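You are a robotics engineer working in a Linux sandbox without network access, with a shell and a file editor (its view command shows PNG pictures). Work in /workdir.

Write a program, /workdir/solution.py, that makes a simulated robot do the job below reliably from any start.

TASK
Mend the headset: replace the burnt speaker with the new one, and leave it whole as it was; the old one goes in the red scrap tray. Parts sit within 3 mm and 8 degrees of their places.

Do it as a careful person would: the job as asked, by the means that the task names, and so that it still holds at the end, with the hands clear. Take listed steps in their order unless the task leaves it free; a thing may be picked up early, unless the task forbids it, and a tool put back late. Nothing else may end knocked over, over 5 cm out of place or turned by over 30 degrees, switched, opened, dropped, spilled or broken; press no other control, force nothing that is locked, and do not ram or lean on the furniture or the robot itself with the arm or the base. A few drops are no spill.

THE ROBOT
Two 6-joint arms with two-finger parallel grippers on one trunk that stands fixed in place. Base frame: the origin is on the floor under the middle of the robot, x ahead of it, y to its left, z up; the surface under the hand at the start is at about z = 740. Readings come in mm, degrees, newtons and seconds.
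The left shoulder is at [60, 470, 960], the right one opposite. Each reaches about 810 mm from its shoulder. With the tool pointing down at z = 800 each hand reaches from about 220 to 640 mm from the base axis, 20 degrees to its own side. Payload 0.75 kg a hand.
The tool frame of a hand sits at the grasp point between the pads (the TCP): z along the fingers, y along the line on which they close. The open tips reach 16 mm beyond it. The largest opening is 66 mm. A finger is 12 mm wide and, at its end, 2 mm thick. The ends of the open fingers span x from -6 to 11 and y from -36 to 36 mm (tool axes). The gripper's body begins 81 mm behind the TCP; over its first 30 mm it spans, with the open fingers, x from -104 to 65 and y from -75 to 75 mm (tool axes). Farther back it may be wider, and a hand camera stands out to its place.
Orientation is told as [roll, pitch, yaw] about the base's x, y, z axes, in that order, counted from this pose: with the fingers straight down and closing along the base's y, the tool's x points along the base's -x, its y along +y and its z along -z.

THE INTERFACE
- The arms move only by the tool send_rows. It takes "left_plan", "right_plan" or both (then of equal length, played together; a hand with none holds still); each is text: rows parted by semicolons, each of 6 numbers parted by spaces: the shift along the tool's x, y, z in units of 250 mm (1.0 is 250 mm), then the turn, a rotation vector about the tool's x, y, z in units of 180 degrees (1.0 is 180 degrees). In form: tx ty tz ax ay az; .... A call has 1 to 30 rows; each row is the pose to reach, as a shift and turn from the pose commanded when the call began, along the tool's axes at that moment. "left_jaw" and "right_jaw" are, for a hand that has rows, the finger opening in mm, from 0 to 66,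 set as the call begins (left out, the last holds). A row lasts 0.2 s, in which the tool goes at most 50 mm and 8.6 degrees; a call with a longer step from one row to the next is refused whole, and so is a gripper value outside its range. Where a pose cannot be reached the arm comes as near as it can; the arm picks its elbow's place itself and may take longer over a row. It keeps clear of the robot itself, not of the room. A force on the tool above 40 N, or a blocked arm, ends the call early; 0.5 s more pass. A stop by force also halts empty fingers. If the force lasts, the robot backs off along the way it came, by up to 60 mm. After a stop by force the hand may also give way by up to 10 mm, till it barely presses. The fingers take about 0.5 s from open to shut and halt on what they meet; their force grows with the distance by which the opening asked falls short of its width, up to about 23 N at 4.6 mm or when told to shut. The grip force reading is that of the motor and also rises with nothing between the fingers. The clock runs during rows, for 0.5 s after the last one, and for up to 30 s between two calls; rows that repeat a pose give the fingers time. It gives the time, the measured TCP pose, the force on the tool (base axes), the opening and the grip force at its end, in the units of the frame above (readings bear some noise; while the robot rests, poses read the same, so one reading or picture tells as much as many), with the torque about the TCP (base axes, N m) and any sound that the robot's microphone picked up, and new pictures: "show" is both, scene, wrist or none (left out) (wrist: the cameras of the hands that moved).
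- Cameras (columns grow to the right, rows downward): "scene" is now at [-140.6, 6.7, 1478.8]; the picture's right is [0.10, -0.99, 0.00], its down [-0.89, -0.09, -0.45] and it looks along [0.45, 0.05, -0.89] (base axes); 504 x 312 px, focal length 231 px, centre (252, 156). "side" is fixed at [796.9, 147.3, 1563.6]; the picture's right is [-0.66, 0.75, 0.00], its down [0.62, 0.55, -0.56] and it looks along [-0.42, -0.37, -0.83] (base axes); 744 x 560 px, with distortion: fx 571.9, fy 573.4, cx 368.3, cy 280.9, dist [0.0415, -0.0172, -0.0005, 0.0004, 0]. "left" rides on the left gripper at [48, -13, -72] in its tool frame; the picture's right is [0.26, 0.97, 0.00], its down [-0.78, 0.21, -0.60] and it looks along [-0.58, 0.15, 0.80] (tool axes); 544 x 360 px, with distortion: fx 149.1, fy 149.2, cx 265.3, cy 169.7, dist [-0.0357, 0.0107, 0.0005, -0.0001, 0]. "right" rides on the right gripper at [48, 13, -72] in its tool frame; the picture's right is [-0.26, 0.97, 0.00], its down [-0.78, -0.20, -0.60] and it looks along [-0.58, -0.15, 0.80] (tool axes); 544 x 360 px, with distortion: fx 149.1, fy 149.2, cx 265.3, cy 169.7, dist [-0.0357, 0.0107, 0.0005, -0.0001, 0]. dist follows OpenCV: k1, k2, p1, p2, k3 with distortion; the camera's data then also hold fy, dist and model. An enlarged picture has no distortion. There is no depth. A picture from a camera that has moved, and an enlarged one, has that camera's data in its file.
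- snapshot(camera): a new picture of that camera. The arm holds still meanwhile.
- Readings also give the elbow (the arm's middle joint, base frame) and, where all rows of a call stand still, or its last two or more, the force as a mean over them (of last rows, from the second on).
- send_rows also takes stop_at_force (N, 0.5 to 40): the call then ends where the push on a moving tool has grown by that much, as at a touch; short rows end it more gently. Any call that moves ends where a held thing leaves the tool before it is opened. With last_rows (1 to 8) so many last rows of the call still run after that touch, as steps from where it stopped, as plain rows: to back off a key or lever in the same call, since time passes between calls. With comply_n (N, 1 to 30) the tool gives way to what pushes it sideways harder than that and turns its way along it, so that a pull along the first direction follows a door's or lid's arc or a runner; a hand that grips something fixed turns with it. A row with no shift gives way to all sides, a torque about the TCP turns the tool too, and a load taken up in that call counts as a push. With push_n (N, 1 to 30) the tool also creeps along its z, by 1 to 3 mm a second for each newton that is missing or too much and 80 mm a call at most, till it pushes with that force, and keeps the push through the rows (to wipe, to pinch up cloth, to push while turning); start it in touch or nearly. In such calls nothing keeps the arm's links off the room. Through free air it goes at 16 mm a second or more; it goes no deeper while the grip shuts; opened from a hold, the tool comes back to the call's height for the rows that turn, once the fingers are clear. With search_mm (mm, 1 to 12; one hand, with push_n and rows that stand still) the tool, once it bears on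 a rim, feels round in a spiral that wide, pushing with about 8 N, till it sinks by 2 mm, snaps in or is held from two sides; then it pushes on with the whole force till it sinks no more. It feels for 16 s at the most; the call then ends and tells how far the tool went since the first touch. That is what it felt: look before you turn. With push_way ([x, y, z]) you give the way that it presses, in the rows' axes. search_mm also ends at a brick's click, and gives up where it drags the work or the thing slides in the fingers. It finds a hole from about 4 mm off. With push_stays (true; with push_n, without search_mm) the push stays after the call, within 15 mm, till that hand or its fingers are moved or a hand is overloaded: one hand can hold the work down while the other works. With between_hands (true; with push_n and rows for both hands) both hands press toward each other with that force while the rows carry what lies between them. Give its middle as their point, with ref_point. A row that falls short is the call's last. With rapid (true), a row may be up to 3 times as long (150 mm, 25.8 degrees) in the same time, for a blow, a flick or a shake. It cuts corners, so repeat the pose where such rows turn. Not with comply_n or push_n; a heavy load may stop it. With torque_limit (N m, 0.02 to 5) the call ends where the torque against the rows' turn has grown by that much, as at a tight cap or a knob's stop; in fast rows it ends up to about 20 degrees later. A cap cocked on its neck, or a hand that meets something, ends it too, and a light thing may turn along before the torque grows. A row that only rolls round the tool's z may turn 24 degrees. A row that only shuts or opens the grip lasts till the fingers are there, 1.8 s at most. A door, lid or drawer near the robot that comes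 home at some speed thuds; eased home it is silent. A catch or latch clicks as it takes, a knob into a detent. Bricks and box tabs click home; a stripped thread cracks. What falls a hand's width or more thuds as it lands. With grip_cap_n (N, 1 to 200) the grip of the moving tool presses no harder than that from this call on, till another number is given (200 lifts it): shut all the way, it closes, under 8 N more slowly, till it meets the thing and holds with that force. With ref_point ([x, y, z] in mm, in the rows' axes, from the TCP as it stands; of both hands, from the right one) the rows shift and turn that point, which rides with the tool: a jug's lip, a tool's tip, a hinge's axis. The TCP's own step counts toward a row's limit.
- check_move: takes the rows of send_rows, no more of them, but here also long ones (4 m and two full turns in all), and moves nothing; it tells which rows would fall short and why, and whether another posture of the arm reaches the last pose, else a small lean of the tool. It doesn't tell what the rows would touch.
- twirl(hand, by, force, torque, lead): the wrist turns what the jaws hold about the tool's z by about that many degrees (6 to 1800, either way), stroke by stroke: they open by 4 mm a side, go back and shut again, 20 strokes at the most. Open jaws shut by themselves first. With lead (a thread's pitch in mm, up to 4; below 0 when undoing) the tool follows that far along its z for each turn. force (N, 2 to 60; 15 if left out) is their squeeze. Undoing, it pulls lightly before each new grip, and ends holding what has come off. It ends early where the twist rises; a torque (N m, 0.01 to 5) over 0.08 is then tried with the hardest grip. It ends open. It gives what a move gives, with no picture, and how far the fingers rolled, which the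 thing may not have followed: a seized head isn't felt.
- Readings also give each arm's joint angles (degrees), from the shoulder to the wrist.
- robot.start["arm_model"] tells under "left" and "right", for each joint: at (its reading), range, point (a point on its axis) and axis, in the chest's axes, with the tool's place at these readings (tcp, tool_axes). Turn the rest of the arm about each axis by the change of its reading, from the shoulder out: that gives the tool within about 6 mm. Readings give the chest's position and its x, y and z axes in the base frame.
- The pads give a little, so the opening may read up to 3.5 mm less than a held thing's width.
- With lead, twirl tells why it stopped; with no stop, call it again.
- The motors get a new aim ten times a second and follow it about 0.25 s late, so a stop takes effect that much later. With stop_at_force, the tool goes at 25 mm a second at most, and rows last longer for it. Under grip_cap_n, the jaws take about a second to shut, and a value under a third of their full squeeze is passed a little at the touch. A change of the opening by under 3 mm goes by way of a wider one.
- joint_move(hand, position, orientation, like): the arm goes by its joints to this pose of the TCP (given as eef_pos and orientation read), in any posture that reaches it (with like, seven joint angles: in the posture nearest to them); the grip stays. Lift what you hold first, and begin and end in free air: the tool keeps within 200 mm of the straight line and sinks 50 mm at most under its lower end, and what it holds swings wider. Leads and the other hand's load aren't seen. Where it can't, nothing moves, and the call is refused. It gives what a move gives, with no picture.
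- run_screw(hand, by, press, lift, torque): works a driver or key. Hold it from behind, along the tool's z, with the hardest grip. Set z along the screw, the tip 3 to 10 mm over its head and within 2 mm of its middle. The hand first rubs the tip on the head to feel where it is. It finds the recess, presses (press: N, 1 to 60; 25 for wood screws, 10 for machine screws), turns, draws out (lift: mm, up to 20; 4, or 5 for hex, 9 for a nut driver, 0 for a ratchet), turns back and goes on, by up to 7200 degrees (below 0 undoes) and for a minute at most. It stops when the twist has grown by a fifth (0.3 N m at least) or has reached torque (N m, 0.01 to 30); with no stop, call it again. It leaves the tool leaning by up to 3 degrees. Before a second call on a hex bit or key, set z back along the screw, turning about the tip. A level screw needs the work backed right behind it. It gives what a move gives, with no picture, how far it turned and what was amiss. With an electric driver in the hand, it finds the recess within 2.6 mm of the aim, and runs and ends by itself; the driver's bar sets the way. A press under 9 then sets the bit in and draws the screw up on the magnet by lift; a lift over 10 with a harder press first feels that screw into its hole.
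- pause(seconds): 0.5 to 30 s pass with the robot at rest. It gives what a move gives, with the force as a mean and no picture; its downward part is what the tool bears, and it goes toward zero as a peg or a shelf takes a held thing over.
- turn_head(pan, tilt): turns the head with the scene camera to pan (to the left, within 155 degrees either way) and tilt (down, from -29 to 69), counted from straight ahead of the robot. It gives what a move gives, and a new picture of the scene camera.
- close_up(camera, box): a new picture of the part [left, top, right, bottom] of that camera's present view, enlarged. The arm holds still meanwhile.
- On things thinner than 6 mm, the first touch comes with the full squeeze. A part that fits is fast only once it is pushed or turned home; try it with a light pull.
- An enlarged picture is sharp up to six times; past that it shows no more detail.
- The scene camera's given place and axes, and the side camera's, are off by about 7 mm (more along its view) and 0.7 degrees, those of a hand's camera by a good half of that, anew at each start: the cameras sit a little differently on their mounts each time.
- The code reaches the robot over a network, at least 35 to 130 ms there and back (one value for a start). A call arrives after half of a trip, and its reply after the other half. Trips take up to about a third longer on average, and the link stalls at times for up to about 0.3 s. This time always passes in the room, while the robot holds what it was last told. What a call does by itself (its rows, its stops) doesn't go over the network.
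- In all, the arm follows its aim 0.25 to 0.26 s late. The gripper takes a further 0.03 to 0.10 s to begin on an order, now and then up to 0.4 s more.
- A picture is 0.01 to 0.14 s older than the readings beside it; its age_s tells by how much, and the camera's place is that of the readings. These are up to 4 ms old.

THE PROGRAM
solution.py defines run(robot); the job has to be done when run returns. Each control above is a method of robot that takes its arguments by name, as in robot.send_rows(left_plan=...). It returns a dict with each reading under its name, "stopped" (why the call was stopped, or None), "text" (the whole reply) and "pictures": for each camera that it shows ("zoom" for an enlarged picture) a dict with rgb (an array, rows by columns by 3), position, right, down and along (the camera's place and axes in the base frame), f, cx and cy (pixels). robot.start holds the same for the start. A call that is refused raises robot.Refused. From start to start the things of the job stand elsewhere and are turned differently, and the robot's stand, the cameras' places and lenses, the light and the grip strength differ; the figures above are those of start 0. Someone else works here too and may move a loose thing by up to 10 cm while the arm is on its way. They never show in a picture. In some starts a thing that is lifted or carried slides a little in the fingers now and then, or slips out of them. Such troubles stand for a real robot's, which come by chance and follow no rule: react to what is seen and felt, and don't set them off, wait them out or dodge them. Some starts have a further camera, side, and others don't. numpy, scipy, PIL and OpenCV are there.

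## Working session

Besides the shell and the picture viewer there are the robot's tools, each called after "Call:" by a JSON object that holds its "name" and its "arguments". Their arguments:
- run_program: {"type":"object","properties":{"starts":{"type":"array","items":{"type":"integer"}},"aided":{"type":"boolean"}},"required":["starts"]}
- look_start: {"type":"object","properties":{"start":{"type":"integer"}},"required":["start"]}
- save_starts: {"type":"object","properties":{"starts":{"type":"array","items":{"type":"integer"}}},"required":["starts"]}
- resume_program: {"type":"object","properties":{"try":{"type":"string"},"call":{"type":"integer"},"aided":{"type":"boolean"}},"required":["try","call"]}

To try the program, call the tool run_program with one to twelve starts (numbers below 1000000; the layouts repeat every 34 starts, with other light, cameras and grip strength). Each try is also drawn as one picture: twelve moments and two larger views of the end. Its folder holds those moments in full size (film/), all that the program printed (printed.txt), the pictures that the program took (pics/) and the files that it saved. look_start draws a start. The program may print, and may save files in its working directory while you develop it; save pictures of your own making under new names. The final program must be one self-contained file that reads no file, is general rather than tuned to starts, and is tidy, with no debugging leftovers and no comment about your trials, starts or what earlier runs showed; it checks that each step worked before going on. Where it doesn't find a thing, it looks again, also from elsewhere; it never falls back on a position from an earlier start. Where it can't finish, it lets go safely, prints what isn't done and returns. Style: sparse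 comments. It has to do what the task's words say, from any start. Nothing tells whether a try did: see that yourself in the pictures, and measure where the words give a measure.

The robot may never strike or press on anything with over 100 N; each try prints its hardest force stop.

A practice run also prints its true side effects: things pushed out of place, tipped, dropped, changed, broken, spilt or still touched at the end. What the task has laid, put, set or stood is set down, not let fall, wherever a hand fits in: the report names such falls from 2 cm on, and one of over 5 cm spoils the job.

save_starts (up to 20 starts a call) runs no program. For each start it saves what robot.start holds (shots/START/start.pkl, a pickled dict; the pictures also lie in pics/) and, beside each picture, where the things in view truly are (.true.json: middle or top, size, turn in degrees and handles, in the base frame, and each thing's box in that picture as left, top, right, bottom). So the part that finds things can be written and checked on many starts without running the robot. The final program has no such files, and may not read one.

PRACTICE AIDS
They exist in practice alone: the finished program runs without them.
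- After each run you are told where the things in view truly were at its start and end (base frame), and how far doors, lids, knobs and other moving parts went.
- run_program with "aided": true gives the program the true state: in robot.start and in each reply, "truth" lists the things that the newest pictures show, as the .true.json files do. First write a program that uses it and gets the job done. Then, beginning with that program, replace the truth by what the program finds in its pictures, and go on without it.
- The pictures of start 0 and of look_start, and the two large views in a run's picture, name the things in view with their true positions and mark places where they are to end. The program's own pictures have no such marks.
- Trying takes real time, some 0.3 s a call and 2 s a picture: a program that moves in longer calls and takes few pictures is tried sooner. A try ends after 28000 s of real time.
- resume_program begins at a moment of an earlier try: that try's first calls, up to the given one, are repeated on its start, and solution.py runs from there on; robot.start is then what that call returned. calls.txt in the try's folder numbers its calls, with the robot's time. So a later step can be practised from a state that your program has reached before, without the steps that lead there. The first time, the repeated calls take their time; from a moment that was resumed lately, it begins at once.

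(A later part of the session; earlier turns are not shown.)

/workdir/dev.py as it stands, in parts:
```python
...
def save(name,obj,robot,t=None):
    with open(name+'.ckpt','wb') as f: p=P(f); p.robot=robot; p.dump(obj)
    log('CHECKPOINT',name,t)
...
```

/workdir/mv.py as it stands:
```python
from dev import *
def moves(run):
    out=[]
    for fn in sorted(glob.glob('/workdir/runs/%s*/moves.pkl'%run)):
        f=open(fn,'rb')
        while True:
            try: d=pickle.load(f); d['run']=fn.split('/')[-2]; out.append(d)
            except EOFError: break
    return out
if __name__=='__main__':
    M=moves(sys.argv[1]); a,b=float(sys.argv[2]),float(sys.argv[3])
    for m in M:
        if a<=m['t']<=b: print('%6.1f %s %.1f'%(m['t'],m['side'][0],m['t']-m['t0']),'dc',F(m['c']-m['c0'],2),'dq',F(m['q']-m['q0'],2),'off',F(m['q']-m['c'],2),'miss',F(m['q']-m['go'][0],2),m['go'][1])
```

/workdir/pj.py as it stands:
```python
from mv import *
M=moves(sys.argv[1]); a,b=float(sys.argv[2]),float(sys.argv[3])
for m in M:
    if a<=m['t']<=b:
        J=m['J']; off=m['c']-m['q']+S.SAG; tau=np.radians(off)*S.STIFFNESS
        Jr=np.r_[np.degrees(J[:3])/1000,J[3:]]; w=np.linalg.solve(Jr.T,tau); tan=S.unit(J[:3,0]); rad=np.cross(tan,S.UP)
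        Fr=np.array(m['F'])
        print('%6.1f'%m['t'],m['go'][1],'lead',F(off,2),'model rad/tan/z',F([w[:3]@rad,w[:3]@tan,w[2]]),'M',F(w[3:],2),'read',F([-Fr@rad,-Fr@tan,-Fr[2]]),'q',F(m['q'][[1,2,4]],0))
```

```bash
cd /workdir && cat > ls.sh <<'E'
#!/bin/bash
# ls.sh RUN from to [grep -v pattern]
sed -n "$2,$3p" runs/$1*/dev.txt | grep -v -E "${4:-ZZZ}" | sed -E 's/ +/ /g; s/ call [0-9]+//; s/ d \[[^]]*\]//' | cut -c1-125
E
chmod +x ls.sh; ./ls.sh 044_start11 1275 1330 "glide|zoom|RACK_TOP|hole"; echo; ./ls.sh 044_start11 176 254 "zoom|glide|PLATE"
```

```text
 689.5 measure True [134.8 136.5 765.9] t[0.3 -0.1] y-0.2 TRUE [134 137 762] t0 y-33.0
 690.6 l go [138.0 142.5 798.9] miss [-0.5 -0.5 -2.4] 
 691.4 l go [136.1 141.1 789.9] miss [0.2 1.4 0.2] 
 691.4 measure True [134.6 136.8 765.9] t[0.3 -0.1] y-0.2 TRUE [134 137 762] t0 y-33.0
 693.2 measure True [134.7 136.9 765.8] t[0.3 -0.1] y-0.2 TRUE [134 137 762] t0 y-33.0
 695.8 lowered, short -0.8
 698.2 grip 0 -> 7.7
 699.8 l go [132.7 138.1 772.4] miss [-0.6 0.4 -3.9] 
 700.6 l go [132.7 138.1 777.4] miss [-0.4 0.5 -1.3] 
 701.3 l go [132.7 138.1 783.4] miss [-1.1 0.9 -3.1] 
 701.3 INSERT
 703.0 l go [131.7 139.0 808.2] miss [0.8 -0.1 -0.4] 
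 704.1 l go [26.4 25.4 808.2] miss [-6.6 -6.0 1.1] 
 704.9 l go [26.4 25.4 806.9] miss [-1.7 -1.1 -0.7] 
 704.9 look #169 0.99 jump [-0.6 0.8 -1.4]
 704.9 fit HELD_PIN [23.0 22.5 807.7] t[-1.3 -1.6] y69.6 q0.89
 704.9 held [2.2 -0.0 3.4] [23.2 22.3 801.7] t[-1.3 -1.6] y-40.0 TRUE [24 24 800] t2 y-91.0
 704.9 fit PLATE [-0.0 -1.8 776.7] t[1.4 -0.7] y-2.4 q0.96
 704.9 CLOSE_IN
 706.5 l go [29.1 25.9 809.7] miss [-0.2 -0.7 0.7] 
 707.5 l go [27.2 24.5 800.7] miss [0.7 0.1 0.8] 
 707.5 fit HELD_PIN [27.6 21.4 804.5] t[0.2 -0.8] y69.7 q0.88
 707.5 held [2.2 0.0 3.6] [27.7 21.4 798.5] t[0.2 -0.8] y-40.0 TRUE [28 23 797] t2 y-91.0
 707.5 fit PLATE [0.0 -1.9 776.5] t[1.3 -0.7] y-2.4 q0.96
 709.5 fit HELD_PIN [23.9 21.7 789.6] t[0.3 -0.9] y70.0 q0.86
 709.5 held [2.3 -0.0 3.4] [24.0 21.7 783.6] t[0.3 -0.9] y-39.7 TRUE [25 23 782] t2 y-91.0
 709.5 fit PLATE [-0.0 -1.9 776.5] t[1.3 -0.8] y-2.3 q0.92
 710.9 l go [29.1 25.7 809.6] miss [-0.6 -1.8 0.9] 
 710.9 raised Trouble the left arm cannot reach [ 27. 24. 801.]
 710.9 raised Trouble the left arm cannot reach [ 27. 24. 801.]
 710.9 raised Trouble the left arm cannot reach [ 27. 24. 801.]
 710.9 LET GO
 712.6 l go [28.5 23.9 820.5] miss [0.3 0.6 -5.5] 
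 712.6 SET_DOWN
 712.6 raised Trouble the left arm cannot reach [-40. -65. 783.]
 714.5 grip 60 -> 59.5
 714.5 raised Trouble the left arm cannot reach [ 28. 25. 850.]
Traceback (most recent call last):

 124.9 l go [24.0 24.9 775.0] miss [0.0 0.1 -1.6] f-1.0 F[6 -6 -4]
 125.7 l go [24.0 24.9 775.2] miss [-0.1 0.1 -0.6] f-2.6 F[1 -1 -4]
 126.4 l go [24.0 24.9 776.4] miss [-0.1 0.1 -1.5] f-3.2 F[3 -1 -5]
 127.2 l go [24.0 24.9 776.7] miss [0.1 -0.2 -1.1] f-4.7 F[1 -2 -5]
 128.0 l go [24.0 24.9 777.4] miss [-0.2 -0.3 -1.2] f-5.8 F[5 -6 -5]
 128.8 l go [24.0 24.9 778.0] miss [0.4 -0.4 -0.1] f-7.0 F[6 -6 -5]
 129.6 l go [24.0 24.9 779.7] miss [1.0 -2.0 2.6] f-7.1 F[0 -0 -3]
 130.9 !! stopped (left hand): the held thing left the tool; the commanded pose is now the measured one 
 130.9 l go [24.0 24.9 784.2] miss [2.2 -1.3 4.6] f-4.5 F[1 1 -0]
 130.9 raised Lost 
 130.9 raised Lost 
 132.5 grip 18 -> 17.9
 134.2 l go [26.2 23.1 835.0] miss [-0.3 0.2 -2.0] 
 136.0 grip 66 -> 66.1
 136.0 look #23 0.93 jump [-0.5 0.7 -0.1]
 136.0 PICK ['pin']
 136.0 plan left cost 10.3 yaw -110 lean 28 turn 50 off [0.5 1.4 3.7] goal [134.4 136.3 763.3]
 137.9 l go [28.0 24.9 804.1] miss [1.5 2.8 -2.5] 
 141.0 grip 18 -> 18.5
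 141.0 look #24 0.94 jump [-0.2 0.7 -0.5]
 141.0 fit PIN[1:2] [23.7 23.0 773.3] t[0.7 0.9] y-0.1 q1.00
 141.0 measure True [23.7 23.0 773.3] t[0.6 0.2] y-0.1 TRUE [23 23 771] t2 y-86.0
 141.0 CLOSE_IN
 142.4 l go [29.3 26.1 806.3] miss [0.5 0.7 -1.1] 
 143.2 l go [27.0 25.3 797.3] miss [0.4 1.2 -1.2] 
 143.2 fit PIN[1:2] [23.8 23.2 773.2] t[0.9 1.0] y-0.1 q1.00
 143.2 measure True [23.8 23.2 773.2] t[0.6 0.2] y-0.1 TRUE [23 23 771] t2 y-86.0
 145.0 fit PIN[1:2] [23.6 23.1 773.3] t[0.7 1.0] y-0.1 q1.00
 145.0 measure True [23.6 23.1 773.3] t[0.6 0.2] y-0.1 TRUE [23 23 771] t2 y-86.0
 146.0 l go [29.2 26.2 806.4] miss [-0.4 0.2 -1.6] 
 146.8 l go [26.9 25.4 797.4] miss [0.6 1.0 -0.2] 
 146.8 fit PIN[1:2] [23.7 23.2 773.2] t[0.9 0.9] y-0.0 q1.00
 146.8 measure True [23.7 23.2 773.2] t[0.6 0.2] y-0.0 TRUE [23 23 771] t2 y-86.0
 148.7 fit PIN[1:2] [23.7 23.2 773.3] t[0.8 1.0] y-0.1 q1.00
 148.7 measure True [23.7 23.2 773.3] t[0.6 0.3] y-0.1 TRUE [23 23 771] t2 y-86.0
 149.7 l go [29.3 26.2 806.3] miss [-0.6 0.0 -1.5] 
 150.5 l go [27.0 25.5 797.3] miss [0.8 1.2 -0.1] 
 150.5 fit PIN[1:2] [23.7 23.3 773.2] t[0.9 0.8] y-0.1 q1.00
 150.5 measure True [23.7 23.3 773.2] t[0.6 0.2] y-0.1 TRUE [23 23 771] t2 y-86.0
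 152.3 fit PIN[1:2] [23.7 23.2 773.3] t[0.8 1.1] y-0.2 q1.00
 152.3 measure True [23.7 23.2 773.3] t[0.7 0.2] y-0.2 TRUE [23 23 771] t2 y-86.0
 153.4 l go [29.3 26.3 806.3] miss [0.0 -0.2 -0.6] 
 154.2 l go [27.1 25.5 797.3] miss [0.9 0.7 0.5] 
 154.2 fit PIN[1:2] [23.5 23.2 773.3] t[0.9 0.9] y-0.2 q1.00
 154.2 measure True [23.5 23.2 773.3] t[0.7 0.2] y-0.2 TRUE [23 23 771] t2 y-86.0
 156.0 fit PIN[1:2] [23.7 23.3 773.2] t[0.7 1.0] y-0.2 q1.00
 156.0 measure True [23.7 23.3 773.2] t[0.6 0.3] y-0.2 TRUE [23 23 771] t2 y-86.0
 157.0 lowered, short -0.1
 159.4 grip 0 -> 0.1
 159.4 raised Lost 
 161.4 grip 18 -> 17.9
 163.1 l go [25.6 26.8 835.0] miss [0.1 -0.5 0.9] 
```

```bash
cd /workdir && ./ls.sh 044_start11 150 176 "zoom|PLATE|fit"; echo; ./ls.sh 044_start11 238 252 "zoom|PLATE|fit"; grep -n plan runs/044_start11/dev.txt | sed -E 's/ +/ /g' | sed -n '3,9p;15,16p'; python3 pj.py 044_start11 704 711 | sed -E 's/lead.* q/q/' | tail -3
```

```text
 114.5 measure True [23.0 22.9 771.0] t[0.2 -0.1] y-0.0 TRUE [23 23 769] t0 y-90.0
 115.5 l glide [-1.5 -1.3 -4.3] miss [-0.4 0.5 -1.0] at [24.3 25.3 788.0]
 116.3 l glide [-0.8 -1.0 -4.0] miss [0.6 0.8 -0.9] at [24.1 25.1 783.1]
 116.3 measure True [23.1 22.8 771.4] t[0.2 -0.0] y0.1 TRUE [23 23 769] t0 y-90.0
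 117.3 l go [28.4 26.3 804.4] miss [-0.6 -0.3 -2.8] 
 118.1 l go [26.3 25.3 795.4] miss [1.6 0.6 2.8] 
 118.1 measure True [23.0 23.0 771.3] t[0.2 -0.1] y0.1 TRUE [23 23 769] t0 y-90.0
 119.1 l glide [-3.2 -1.1 -8.9] miss [-0.5 -0.3 0.8] at [24.2 24.6 790.2]
 119.9 l glide [-0.7 -0.2 -5.8] miss [-0.2 0.3 -0.1] at [23.3 24.7 784.2]
 119.9 measure True [22.9 22.8 771.2] t[0.2 -0.0] y0.0 TRUE [23 23 769] t0 y-90.0
 120.9 l glide [-0.0 -0.0 -3.0] miss [-0.6 0.6 -1.1] at [22.7 25.3 780.1]
 121.7 l glide [-0.0 -0.0 -2.6] miss [-0.8 0.2 -3.8] at [21.9 25.5 773.7]
 121.7 lowered, short -1.2
 124.0 grip 0 -> 7.6
 124.0 work 1 20
 124.9 l go [24.0 24.9 775.0] miss [0.0 0.1 -1.6] f-1.0 F[6 -6 -4]

 154.2 l go [27.1 25.5 797.3] miss [0.9 0.7 0.5] 
 154.2 measure True [23.5 23.2 773.3] t[0.7 0.2] y-0.2 TRUE [23 23 771] t2 y-86.0
 155.2 l glide [-2.7 -1.2 -6.5] miss [0.1 0.1 -0.2] at [25.4 25.1 791.1]
 156.0 l glide [-1.4 -0.5 -4.8] miss [-1.3 1.2 -2.1] at [22.7 25.8 784.3]
 156.0 measure True [23.7 23.3 773.2] t[0.6 0.3] y-0.2 TRUE [23 23 771] t2 y-86.0
 157.0 l glide [-0.0 -0.0 -3.4] miss [-1.4 1.0 -4.1] at [21.3 26.8 776.8]
 157.0 lowered, short -0.1
 159.4 grip 0 -> 0.1
 159.4 raised Lost 
127: 87.2 plan left cost 10.9 yaw -110 lean 21 turn 70 off [0.5 1.5 3.7] goal [134.4 136.3 763.3]
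192: 136.0 plan left cost 10.3 yaw -110 lean 28 turn 50 off [0.5 1.4 3.7] goal [134.4 136.3 763.3]
258: 164.7 plan left cost 10.7 yaw -110 lean 28 turn 50 off [0.5 1.4 3.7] goal [134.4 136.3 763.3]
383: 224.7 plan left cost 1.4 yaw -50 lean 20 turn 0 off [-0.0 -0.0 3.7] goal [132.7 173.3 766.8]
475: 270.5 plan left cost 43.6 yaw -120 lean 27 turn 80 off [-2.3 -3.9 3.6] goal [132.2 56.0 766.6]
792: 403.6 plan left cost 9.5 yaw -50 lean 23 turn 10 off [1.9 -2.4 3.7] goal [131.0 98.2 768.6]
905: 457.4 plan left cost 2.4 yaw -50 lean 19 turn 0 off [0.0 -0.0 1.2] goal [-21.0 112.0 757.0]
1191: 638.2 plan left cost 2.9 yaw -60 lean 20 turn -1 off [0.0 -0.0 1.2] goal [-1.7 -0.7 778.2]
1254: 675.7 plan left cost 40.7 yaw 110 lean -12 turn -40 off [-1.0 2.8 3.7] goal [22.7 20.9 771.6]
 708.6 glide q [66 28 82]
 709.5 glide q [65 31 80]
 710.9 None q [67 24 85]
```

```bash
cd /workdir && cat tplan.py; cat > g2.py <<'E'
from mv import *
M=moves(sys.argv[1]); R=[]
for m in M:
    if m['go'][1]=='glide':
        dc=m['c']-m['c0']; dq=m['q']-m['q0']; off0=m['q0']-m['c0']; off=m['q']-m['c']
        R.append(np.r_[dc,dq,off0,off,m['q'][2],m['sag'],m['gap']])
R=np.array(R); np.save('/tmp/G.npy',R)
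for j,n in((1,'J2'),(2,'J4'),(4,'J6'),(0,'J1'),(3,'J5'),(5,'J7')):
    for lo,hi in((15,45),(45,65),(65,130)):
        s=(R[:,24]>lo)&(R[:,24]<=hi); o=[]
        for sg in(1,-1):
            t=s&(sg*R[:,6+j]>.3); o.append('%+d: n%3d off %.2f+-%.2f (-sag %.2f+-%.2f)'%(sg,t.sum(),np.median(R[t,18+j]),R[t,18+j].std(),np.median(R[t,18+j]-R[t,25+j]),(R[t,18+j]-R[t,25+j]).std()) if t.sum()>2 else '')
        print(n,lo,hi,' | '.join(o))
E
python3 g2.py 044
```

```text
from dev import *
from S import *
import time
class Rb: pass
for k,C in ((2,(423,20)),(0,(423,-80)),(11,(423,-30)),(1,(373,-30)),(18,(323,20))):
    r=Rb(); r.start=pickle.load(open(f'shots/{k}/start.pkl','rb')); j=Job(r)
    import json
    T={t['name']:t for f in glob.glob(f'shots/{k}/pics/*.true.json') for t in json.load(open(f))['things']}; C=vec(*C,0)
    for h in j.hands: h.board=Pose(C,np.eye(3))
    j.tray=vec(*T['red scrap tray']['centre'])-C-5*UP; j.new.pose=list(resting(vec(*T['new speaker']['centre'])-C,14))[-1 if T['new speaker']['tilt']>20 else 0]; j.new.where='loose'
    print('layout',k)
    def show(part,goal,where):
        t=time.time(); g=j.plan(part,goal); p,R=compose(part.pose,inverse(g.held))
        print('  %-13s %-5s cost %5.1f yaw %4.0f lean %3.0f turn %4.0f'%(part.name,g.hand.side,g.cost,bearing(-R[:,0]),np.degrees(np.arcsin(-R[2,0])),g.turn),F(p-part.pose.p),F(goal.p,0),'reach %.0f'%norm(p-R[:,2]*216-g.hand.shoulder()),'%.1fs'%(time.time()-t))
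        part.pose,part.where=goal,where
    j.carry=lambda part,goal_of,finish: show(part,goal_of(),'loose')
    j.lay_aside(j.pad); j.lay_aside(j.screen); t=time.time(); j.rack_pins(); print('  %.1fs'%(time.time()-t)); j.lay_aside(j.plate); j.lay_aside(j.gasket); j.scrap(j.old); j.put_back(j.new)
J2 15 45 +1: n 29 off 0.41+-0.21 (-sag -0.96+-0.22) | -1: n  3 off 1.85+-0.30 (-sag 0.55+-0.31)
J2 45 65 +1: n236 off 0.44+-0.13 (-sag -0.84+-0.20) | 
J2 65 130 +1: n386 off 0.35+-0.33 (-sag -0.92+-0.33) | 
J4 15 45 +1: n 26 off 0.29+-0.52 (-sag -0.15+-0.51) | -1: n 16 off 0.12+-0.38 (-sag -0.32+-0.41)
J4 45 65 +1: n127 off 0.14+-0.27 (-sag -0.30+-0.25) | -1: n 23 off 0.58+-0.44 (-sag 0.10+-0.46)
J4 65 130 +1: n204 off 0.03+-0.19 (-sag -0.39+-0.18) | -1: n  4 off 0.41+-0.20 (-sag 0.05+-0.28)
J6 15 45 +1: n  5 off 0.55+-0.46 (-sag 0.65+-0.48) | -1: n 45 off 0.14+-0.35 (-sag 0.11+-0.31)
J6 45 65  | -1: n322 off 0.24+-0.23 (-sag 0.20+-0.21)
J6 65 130 +1: n 23 off -0.29+-22.76 (-sag -0.22+-22.76) | -1: n484 off 0.27+-0.20 (-sag 0.21+-0.19)
J1 15 45 +1: n  4 off -0.09+-0.06 (-sag -0.13+-0.06) | -1: n  5 off 0.22+-0.10 (-sag 0.23+-0.10)
J1 45 65 +1: n 25 off -0.15+-0.04 (-sag -0.14+-0.06) | -1: n 11 off 0.15+-0.05 (-sag 0.17+-0.05)
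J1 65 130 +1: n 48 off -0.13+-0.57 (-sag -0.12+-0.57) | -1: n 15 off 0.17+-0.06 (-sag 0.17+-0.07)
J5 15 45  | -1: n  3 off -0.13+-0.01 (-sag -0.05+-0.01)
J5 45 65 +1: n  5 off -0.05+-0.07 (-sag 0.02+-0.05) | -1: n  6 off 0.03+-0.09 (-sag 0.07+-0.11)
J5 65 130 +1: n 95 off -0.66+-16.55 (-sag -0.51+-16.56) | -1: n 47 off 0.15+-31.12 (-sag 0.15+-31.12)
J7 15 45 +1: n  4 off 0.06+-0.11 (-sag 0.05+-0.12) | 
J7 45 65 +1: n 43 off -0.07+-0.15 (-sag -0.07+-0.14) | -1: n 15 off -0.02+-0.19 (-sag -0.01+-0.19)
J7 65 130 +1: n 92 off -0.13+-22.02 (-sag -0.15+-22.02) | -1: n107 off 0.44+-15.32 (-sag 0.37+-15.33)
```

```bash
cd /workdir && wc -l src/*.py && cat src/a_base.py src/b_board.py
```

```text
  257 src/a_base.py
  119 src/b_board.py
  260 src/c_hand.py
  182 src/d_parts.py
  100 src/e_plan.py
  642 src/f_job.py
 1560 total
"""Mend a headset: open the dead cup, swap its speaker and build the cup up again.

All places are in the board's frame (mm): the origin lies under the middle of the dead cup, x points to the
headband and z is the height over the floor. The hand cameras tell where the fingers truly are in that frame.
"""
import collections
import copy
import itertools

import cv2
import numpy as np
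from scipy.ndimage import gaussian_filter1d
from scipy.spatial.transform import Rotation

UP = np.array([0., 0., 1.])
DOWN = np.diag([-1., 1., -1.])
BOARD_Z = 751.
TABLE_Z = 740.
BOARD_RGB = np.array([90., 129., 150.])
Pose = collections.namedtuple('Pose', 'p R')
HERE = Pose(np.zeros(3), np.eye(3))


class Trouble(Exception):
    pass


# ---------------------------------------------------------------- geometry

def vec(*v):
    return np.array(v, float)


def norm(v):
    return float(np.linalg.norm(v))


def unit(v):
    return v / (np.linalg.norm(v, axis=-1, keepdims=True) + 1e-12)


def rot(degrees):
    return cv2.Rodrigues(np.radians(np.asarray(degrees, float)))[0]


def rotvec(R):
    return Rotation.from_matrix(R).as_rotvec(degrees=True)


def heading(angle):
    return vec(np.cos(np.radians(angle)), np.sin(np.radians(angle)), 0)


def bearing(v):
    return float(np.degrees(np.arctan2(v[1], v[0])))


def wrap(angle, period=360.):
    return (angle + period / 2) % period - period / 2


def angle_between(a, b):
    return float(np.degrees(np.arctan2(norm(np.cross(a, b)), a @ b)))


def swing(a, b):
    """The least rotation that takes direction a to direction b."""
    return rot(unit(np.cross(a, b)) * angle_between(a, b))


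def level(R):
    """The tilt that this orientation has, and the yaw that is left."""
    tilt = swing(UP, R[:, 2])
    return tilt, bearing((tilt.T @ R)[:, 0])


def compose(a, b):
    return Pose(a.p + a.R @ b.p, a.R @ b.R)


def inverse(a):
    return Pose(-a.R.T @ a.p, a.R.T)


def shifted(pose, step):
    return Pose(pose.p + pose.R @ step, pose.R)


def tool(yaw, lean=0.):
    """Fingers down, the camera looking toward yaw, the tips leaning that way by lean."""
    return rot([0, 0, yaw]) @ rot([0, -lean, 0]) @ DOWN


def orthonormal(M):
    u, _, v = np.linalg.svd(np.asarray(M, float))
    return u @ v


def jacobian(fun, x, step=1e-3):
    r = fun(x)
    return r, np.stack([(fun(x + d) - r) / step for d in np.eye(len(x)) * step], -1)


def robust_fit(fun, x, mean, info, scale, sigma=1., rounds=5):
    """Gauss-Newton with Cauchy weights and a Gaussian prior; gives the estimate and its information."""
    for _ in range(rounds):
        r, J = jacobian(fun, x)
        w = 1 / (1 + (r / scale) ** 2) / sigma ** 2
        H = J.T * w @ J + info
        x = x - np.linalg.solve(H, J.T * w @ r + info @ (x - mean))
    return x, H


# ---------------------------------------------------------------- pictures

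class View:
    """A picture with its camera; p and R place the camera in whatever frame is in use."""

    def __init__(self, pic, gain=None):
        rgb = np.asarray(pic['rgb'])[..., :3].astype(np.float32)
        if gain is None:
            board = rgb[is_board(rgb)]
            gain = BOARD_RGB / np.median(board, 0) if len(board) > 2000 else np.ones(3)
        self.gain, self.rgb = gain, rgb * np.float32(gain)
        self.size = vec(self.rgb.shape[1], self.rgb.shape[0])
        self.f = vec(pic['f'], pic.get('fy', pic['f']))
        self.c = vec(pic['cx'], pic['cy'])
        self.dist = np.array(pic.get('dist', np.zeros(5)), float)
        self.p = np.array(pic['position'], float)
        self.R = orthonormal(np.transpose([pic['right'], pic['down'], pic['along']]))
        self.free = np.ones(self.rgb.shape[:2], np.float32)
        self.blurred = {}

    def tones(self, blur):
        if blur not in self.blurred:
            self.blurred[blur] = np.log((cv2.GaussianBlur(self.rgb, (0, 0), blur) if blur else self.rgb) + 20)
        return self.blurred[blur]

    def scale(self, P):
        """Pixels per millimetre there."""
        return self.f[0] / max((P - self.p) @ self.R[:, 2], 30)

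    def at(self, p, R):
        other = copy.copy(self)
        other.p, other.R = p, R
        return other

    def within(self, pose):
        return self.at(pose.R.T @ (self.p - pose.p), pose.R.T @ self.R)

    def pixel(self, c):
        depth = np.maximum(c[..., 2], np.hypot(c[..., 0], c[..., 1]) / 3 + 1e-6)
        x, y = c[..., 0] / depth, c[..., 1] / depth
        k1, k2, p1, p2, k3 = self.dist
        r = x * x + y * y
        g = 1 + r * (k1 + r * (k2 + r * k3))
        u = x * g + 2 * p1 * x * y + p2 * (r + 2 * x * x)
        v = y * g + p1 * (r + 2 * y * y) + 2 * p2 * x * y
        return np.stack([u, v], -1) * self.f + self.c

    def project(self, P):
        return self.pixel((P - self.p) @ self.R)

    def rays(self, uv):
        K = np.array([[self.f[0], 0, self.c[0]], [0, self.f[1], self.c[1]], [0, 0, 1]])
        xy = cv2.undistortPoints(np.array(uv, float).reshape(-1, 1, 2), K, self.dist).reshape(-1, 2)
        return unit(np.c_[xy, np.ones(len(xy))] @ self.R.T)

    def on_plane(self, uv, z):
        d = self.rays(uv)
        return self.p + d * ((z - self.p[2]) / d[:, 2])[:, None]

    def shows(self, uv):
        return (sample(self.free, uv) > .99) & (uv > 3).all(-1) & (uv < self.size - 4).all(-1)

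    def box(self, P):
        """The part of the picture to enlarge for these points."""
        uv = self.project(P)
        half = np.clip(((np.ptp(uv, axis=0) / 2 + 3) / self.size).max(), 1 / 12, .5) * self.size
        middle = np.clip((uv.min(0) + uv.max(0)) / 2, half, self.size - half)
        return [int(round(v)) for v in np.r_[middle - half, middle + half]]

    def cover(self, points, margin=2):
        """Mark the outline of these points as hidden."""
        hull = cv2.convexHull(self.project(points).round().astype(np.int32))
        cv2.fillConvexPoly(self.free, hull, 0)
        cv2.polylines(self.free, [hull], True, 0, 2 * margin + 1)

    def normals(self, edges):
        uv = self.project(edges[:, 0])
        along = self.project(edges[:, 0] + .1 * edges[:, 1]) - uv
        out = self.project(edges[:, 0] + .1 * edges[:, 2]) - uv
        n = unit(np.c_[along[:, 1], -along[:, 0]])
        return uv, n * np.where((n * out).sum(1) < 0, -1, 1)[:, None]


def sample(image, uv):
    xy = np.asarray(uv, np.float32).reshape(-1, 2)
    grid = np.resize(xy, (len(xy) // 1024 + 1, min(len(xy) + 1, 1024), 2))
    out = cv2.remap(image, grid, None, cv2.INTER_LINEAR, borderMode=cv2.BORDER_REPLICATE)
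    return out.reshape((-1,) + image.shape[2:])[:len(xy)].reshape(np.shape(uv)[:-1] + image.shape[2:])


def contrast(drop, tints):
    """A drop in colour along each edge's tint; without a tint any change counts."""
    return np.where(tints.any(-1), (drop * tints).sum(-1), np.sqrt((drop * drop).mean(-1)))


def find_steps(image, uv, n, span, blur=1., tints=None):
    """Where the image drops most along each normal, and by how much."""
    t = np.arange(-span - 3 * blur, span + 3 * blur + .01, .5)
    across = np.c_[-n[:, 1], n[:, 0]]
    line = uv[:, None] + n[:, None] * t[None, :, None]
    profile = sum(sample(image, line + k * across[:, None]) for k in (-1, 0, 1)) / 3
    drop = -gaussian_filter1d(profile, 2 * blur, axis=1, order=1, mode='nearest') * 5 * blur
    if tints is not None:
        drop = contrast(drop, tints[:, None])
    peak = np.zeros_like(drop)
    peak[:, 1:-1] = drop[:, 1:-1] * ((drop[:, 1:-1] >= drop[:, :-2]) & (drop[:, 1:-1] > drop[:, 2:]))
    peak = peak.clip(0) * (abs(t) <= span)
    k = (peak * np.exp(-.5 * (t / span) ** 2)).argmax(1).clip(1, len(t) - 2)
    i = np.arange(len(k))
    a, b, c = drop[i, k - 1], drop[i, k], drop[i, k + 1]
    shift = t[k] + (.25 * (a - c) / np.minimum(a - 2 * b + c, -1e-6)).clip(-.5, .5)
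    return uv + n * shift[:, None], peak[i, k]


# Edges are arrays [point, direction along, direction out of the side where the image is higher].

def segment(a, b, out, count):
    a, b = vec(*a), vec(*b)
    t = (np.arange(count)[:, None] + .5) / count
    return np.stack(np.broadcast_arrays(a + (b - a) * t, unit(b - a), vec(*out)), 1)


def rectangle(middle, size, yaw, counts, sign=1):
    R, parts = rot([0, 0, yaw]), []
    for k, count in enumerate(counts):
        out, along = R[:, k], R[:, 1 - k] * (size[1 - k] / 2 - 2)
        for s in (-1, 1):
            mid = vec(*middle) + s * out * size[k] / 2
            parts.append(segment(mid - along, mid + along, sign * s * out, count))
    return np.concatenate(parts)


def circle(middle, radius, count, sign=1):
    a = np.arange(count) * 2 * np.pi / count
    u = np.c_[np.cos(a), np.sin(a), 0 * a]
    return np.stack([u * radius + middle, np.cross(UP, u), sign * u], 1)


def blueness(rgb):
    return rgb[..., 2] - rgb[..., 0]


def is_board(rgb):
    return (blueness(rgb) > .22 * rgb[..., 2]) & (rgb[..., 2] > 40) & (rgb[..., 1] > rgb[..., 0])


# ---------------------------------------------------------------- the board

BOARD_MIDDLE = vec(29, -18, BOARD_Z)
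BOARD_SIZE = vec(290, 600)
LABEL = vec(-65.94, -1.29, BOARD_Z + .2)
RACK = vec(134.4, 116.3, 763.3)
OTHER_CUP = vec(0, -138, 0)
FLAT_EDGES = np.concatenate([rectangle(BOARD_MIDDLE, BOARD_SIZE, 0, (100, 50)),
                             rectangle(LABEL, (17.5, 63), 1.92, (20, 6), -1)])
# Things that stand in the way are upright cylinders: x, y, radius and top.
HEADSET = np.array([(0, 0, 50, 760), (0, -138, 50, 795), (48, 0, 12, 772), (48, -138, 12, 772)]
                   + [(x, -69 + s * y, 16, 793) for s in (-1, 1)
                      for x, y in ((76, 69), (96, 68), (116, 62), (134, 52), (149, 38), (159, 21), (163, 0))], float)
RACK_BLOCKS = np.array([(RACK[0], RACK[1] + y, 13, RACK[2]) for y in range(-60, 61, 10)])


def hidden(P, eye, blocks):
    """Which of these points the cylinders hide from the eye."""
    P = P[:, None]
    sight = (eye - P)[..., :2] * ((blocks[:, 3] - P[..., 2]) / (eye[2] - P[..., 2])).clip(0)[..., None]
    away = blocks[:, :2] - P[..., :2]
    t = ((away * sight).sum(-1) / ((sight * sight).sum(-1) + 1e-6)).clip(0, 1)
    return (np.linalg.norm(away - sight * t[..., None], axis=-1) < blocks[:, 2] + 2).any(1)


def board_edges(view, blocks):
    """The edges in sight: those of the board and its label, and the outline of the rack."""
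    rack = rectangle(RACK, (22.6, 143.6), 0, (24, 4))
    facing = ((view.p - rack[:, 0]) * rack[:, 2]).sum(1) > 0
    rack[facing, 0] += .5 * rack[facing, 2] + UP * (BOARD_Z - RACK[2])
    return [edges[~hidden(edges[:, 0], view.p, things) & view.shows(view.project(edges[:, 0]))]
            for edges, things in ((FLAT_EDGES, np.r_[blocks, RACK_BLOCKS]), (rack, blocks))]


def match_board(view, blocks, span):
    """Pair the board's edges with the picture: their points, where they were seen, and the normals."""
    found = []
    for edges, is_rack in zip(board_edges(view, blocks), (False, True)):
        uv, n = view.normals(edges)
        seen, drop = find_steps(view.rgb[..., 0].copy() if is_rack else blueness(view.rgb), uv, n, span)
        inside, outside = sample(view.rgb, seen - 3 * n), sample(view.rgb, seen + 3 * n)
        ok = (drop > 12) & view.shows(seen)
        if is_rack:
            ok &= (inside[:, 0] > 80) & (inside[:, 2] < 1.15 * inside[:, 0]) & is_board(outside)
        else:
            ok &= is_board(inside) & (blueness(outside) < .5 * blueness(inside))
        found.append((edges[ok, 0], seen[ok], n[ok]))
    return [np.concatenate(part) for part in zip(*found)]


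def fit_board(place, blocks, x, mean, info, spans):
    """Fit x so that the view place(x) shows the board; gives x, its information and how many edges agree."""
    for span in spans:
        P, seen, n = match_board(place(x), blocks, span)
        if len(P) < 12:
            return mean, info, 0

        def miss(y):
            return ((place(y).project(P) - seen) * n).sum(1)
        x, H = robust_fit(miss, x, mean, info, span / 5, max(.8, span / 3), 4)
    return x, H, int((abs(miss(x)) < .6).sum())


def search_board(place, blocks, mean, cov):
    """Like fit_board, from a poor guess."""
    view = place(mean)
    image = cv2.GaussianBlur(is_board(view.rgb).astype(np.float32), (0, 0), 3)
    edges = board_edges(view, blocks)[0][::2]
    if len(edges) < 6:
        return mean, np.linalg.inv(cov), 0
    uv, n = view.normals(edges)
    _, J = jacobian(lambda y: place(y).project(edges[:, 0]), mean)
    steps = np.random.default_rng(0).multivariate_normal(0 * mean, cov, 2500)
    steps[0] = 0
    uv = uv + np.einsum('pij,tj->tpi', J, steps)
    score = ((sample(image, uv - 5 * n) - sample(image, uv + 5 * n)) * view.shows(uv)).sum(1)
    fits = [fit_board(place, blocks, mean + steps[k], mean, np.linalg.inv(cov), (14, 9, 5, 3, 2))
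            for k in np.argsort(-score)[:5]]
    return max(fits, key=lambda fit: fit[2])


def overhead(view, middle, half, z, scale=1.):
    """The plane at height z as seen from above, where it is seen, and the place of each of its pixels."""
    xs, ys = (np.arange(-h, h, 1 / scale) + m for h, m in zip(half, middle))
    P = np.stack(np.broadcast_arrays(xs[:, None], ys[None], z), -1)
    uv = view.project(P)
    return sample(view.rgb, uv), view.shows(uv), P


def find_board(view):
    """The board's frame in the robot's, and the head's view in the board's frame; or None."""
    rgb, seen, P = overhead(view, (450, 0), (450, 700), BOARD_Z, .5)
    blue = cv2.morphologyEx((is_board(rgb) & seen).astype(np.uint8), cv2.MORPH_OPEN, np.ones((3, 3)))
    for bridge in (1, 9, 17, 29):
        joined = cv2.morphologyEx(blue, cv2.MORPH_CLOSE, np.ones((bridge, bridge)))
        _, labels, stats, _ = cv2.connectedComponentsWithStats(joined)
        if len(stats) < 2:
            return None
        inside = labels == 1 + stats[1:, cv2.CC_STAT_AREA].argmax()
        middle, size, yaw = cv2.minAreaRect(P[inside][:, :2].astype(np.float32))
        if abs(np.sort(size) - BOARD_SIZE).max() > 60:
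            continue
        fits = []
        for turn in (0, 180):
            R0 = rot([0, 0, yaw + turn + 90 * (size[0] > size[1])])
            p0 = vec(*middle, BOARD_Z) - R0 @ BOARD_MIDDLE

            def place(x):
                R = rot([0, 0, x[2]]) @ R0
                return view.at(R.T @ (view.p + x[3:6] - p0 - vec(x[0], x[1], 0)), R.T @ rot(x[6:]) @ view.R)
            doubt = vec(15, 15, 2, 5, 5, 5, .5, .5, .5)
            x, _, agree = search_board(place, HEADSET, np.zeros(9), np.diag(doubt ** 2))
            fits.append((agree, p0 + vec(x[0], x[1], 0), rot([0, 0, x[2]]) @ R0, place(x)))
        agree, origin, axes, placed = max(fits, key=lambda fit: fit[0])
        if agree > 120:
            return Pose(origin, axes), placed
    return None
```

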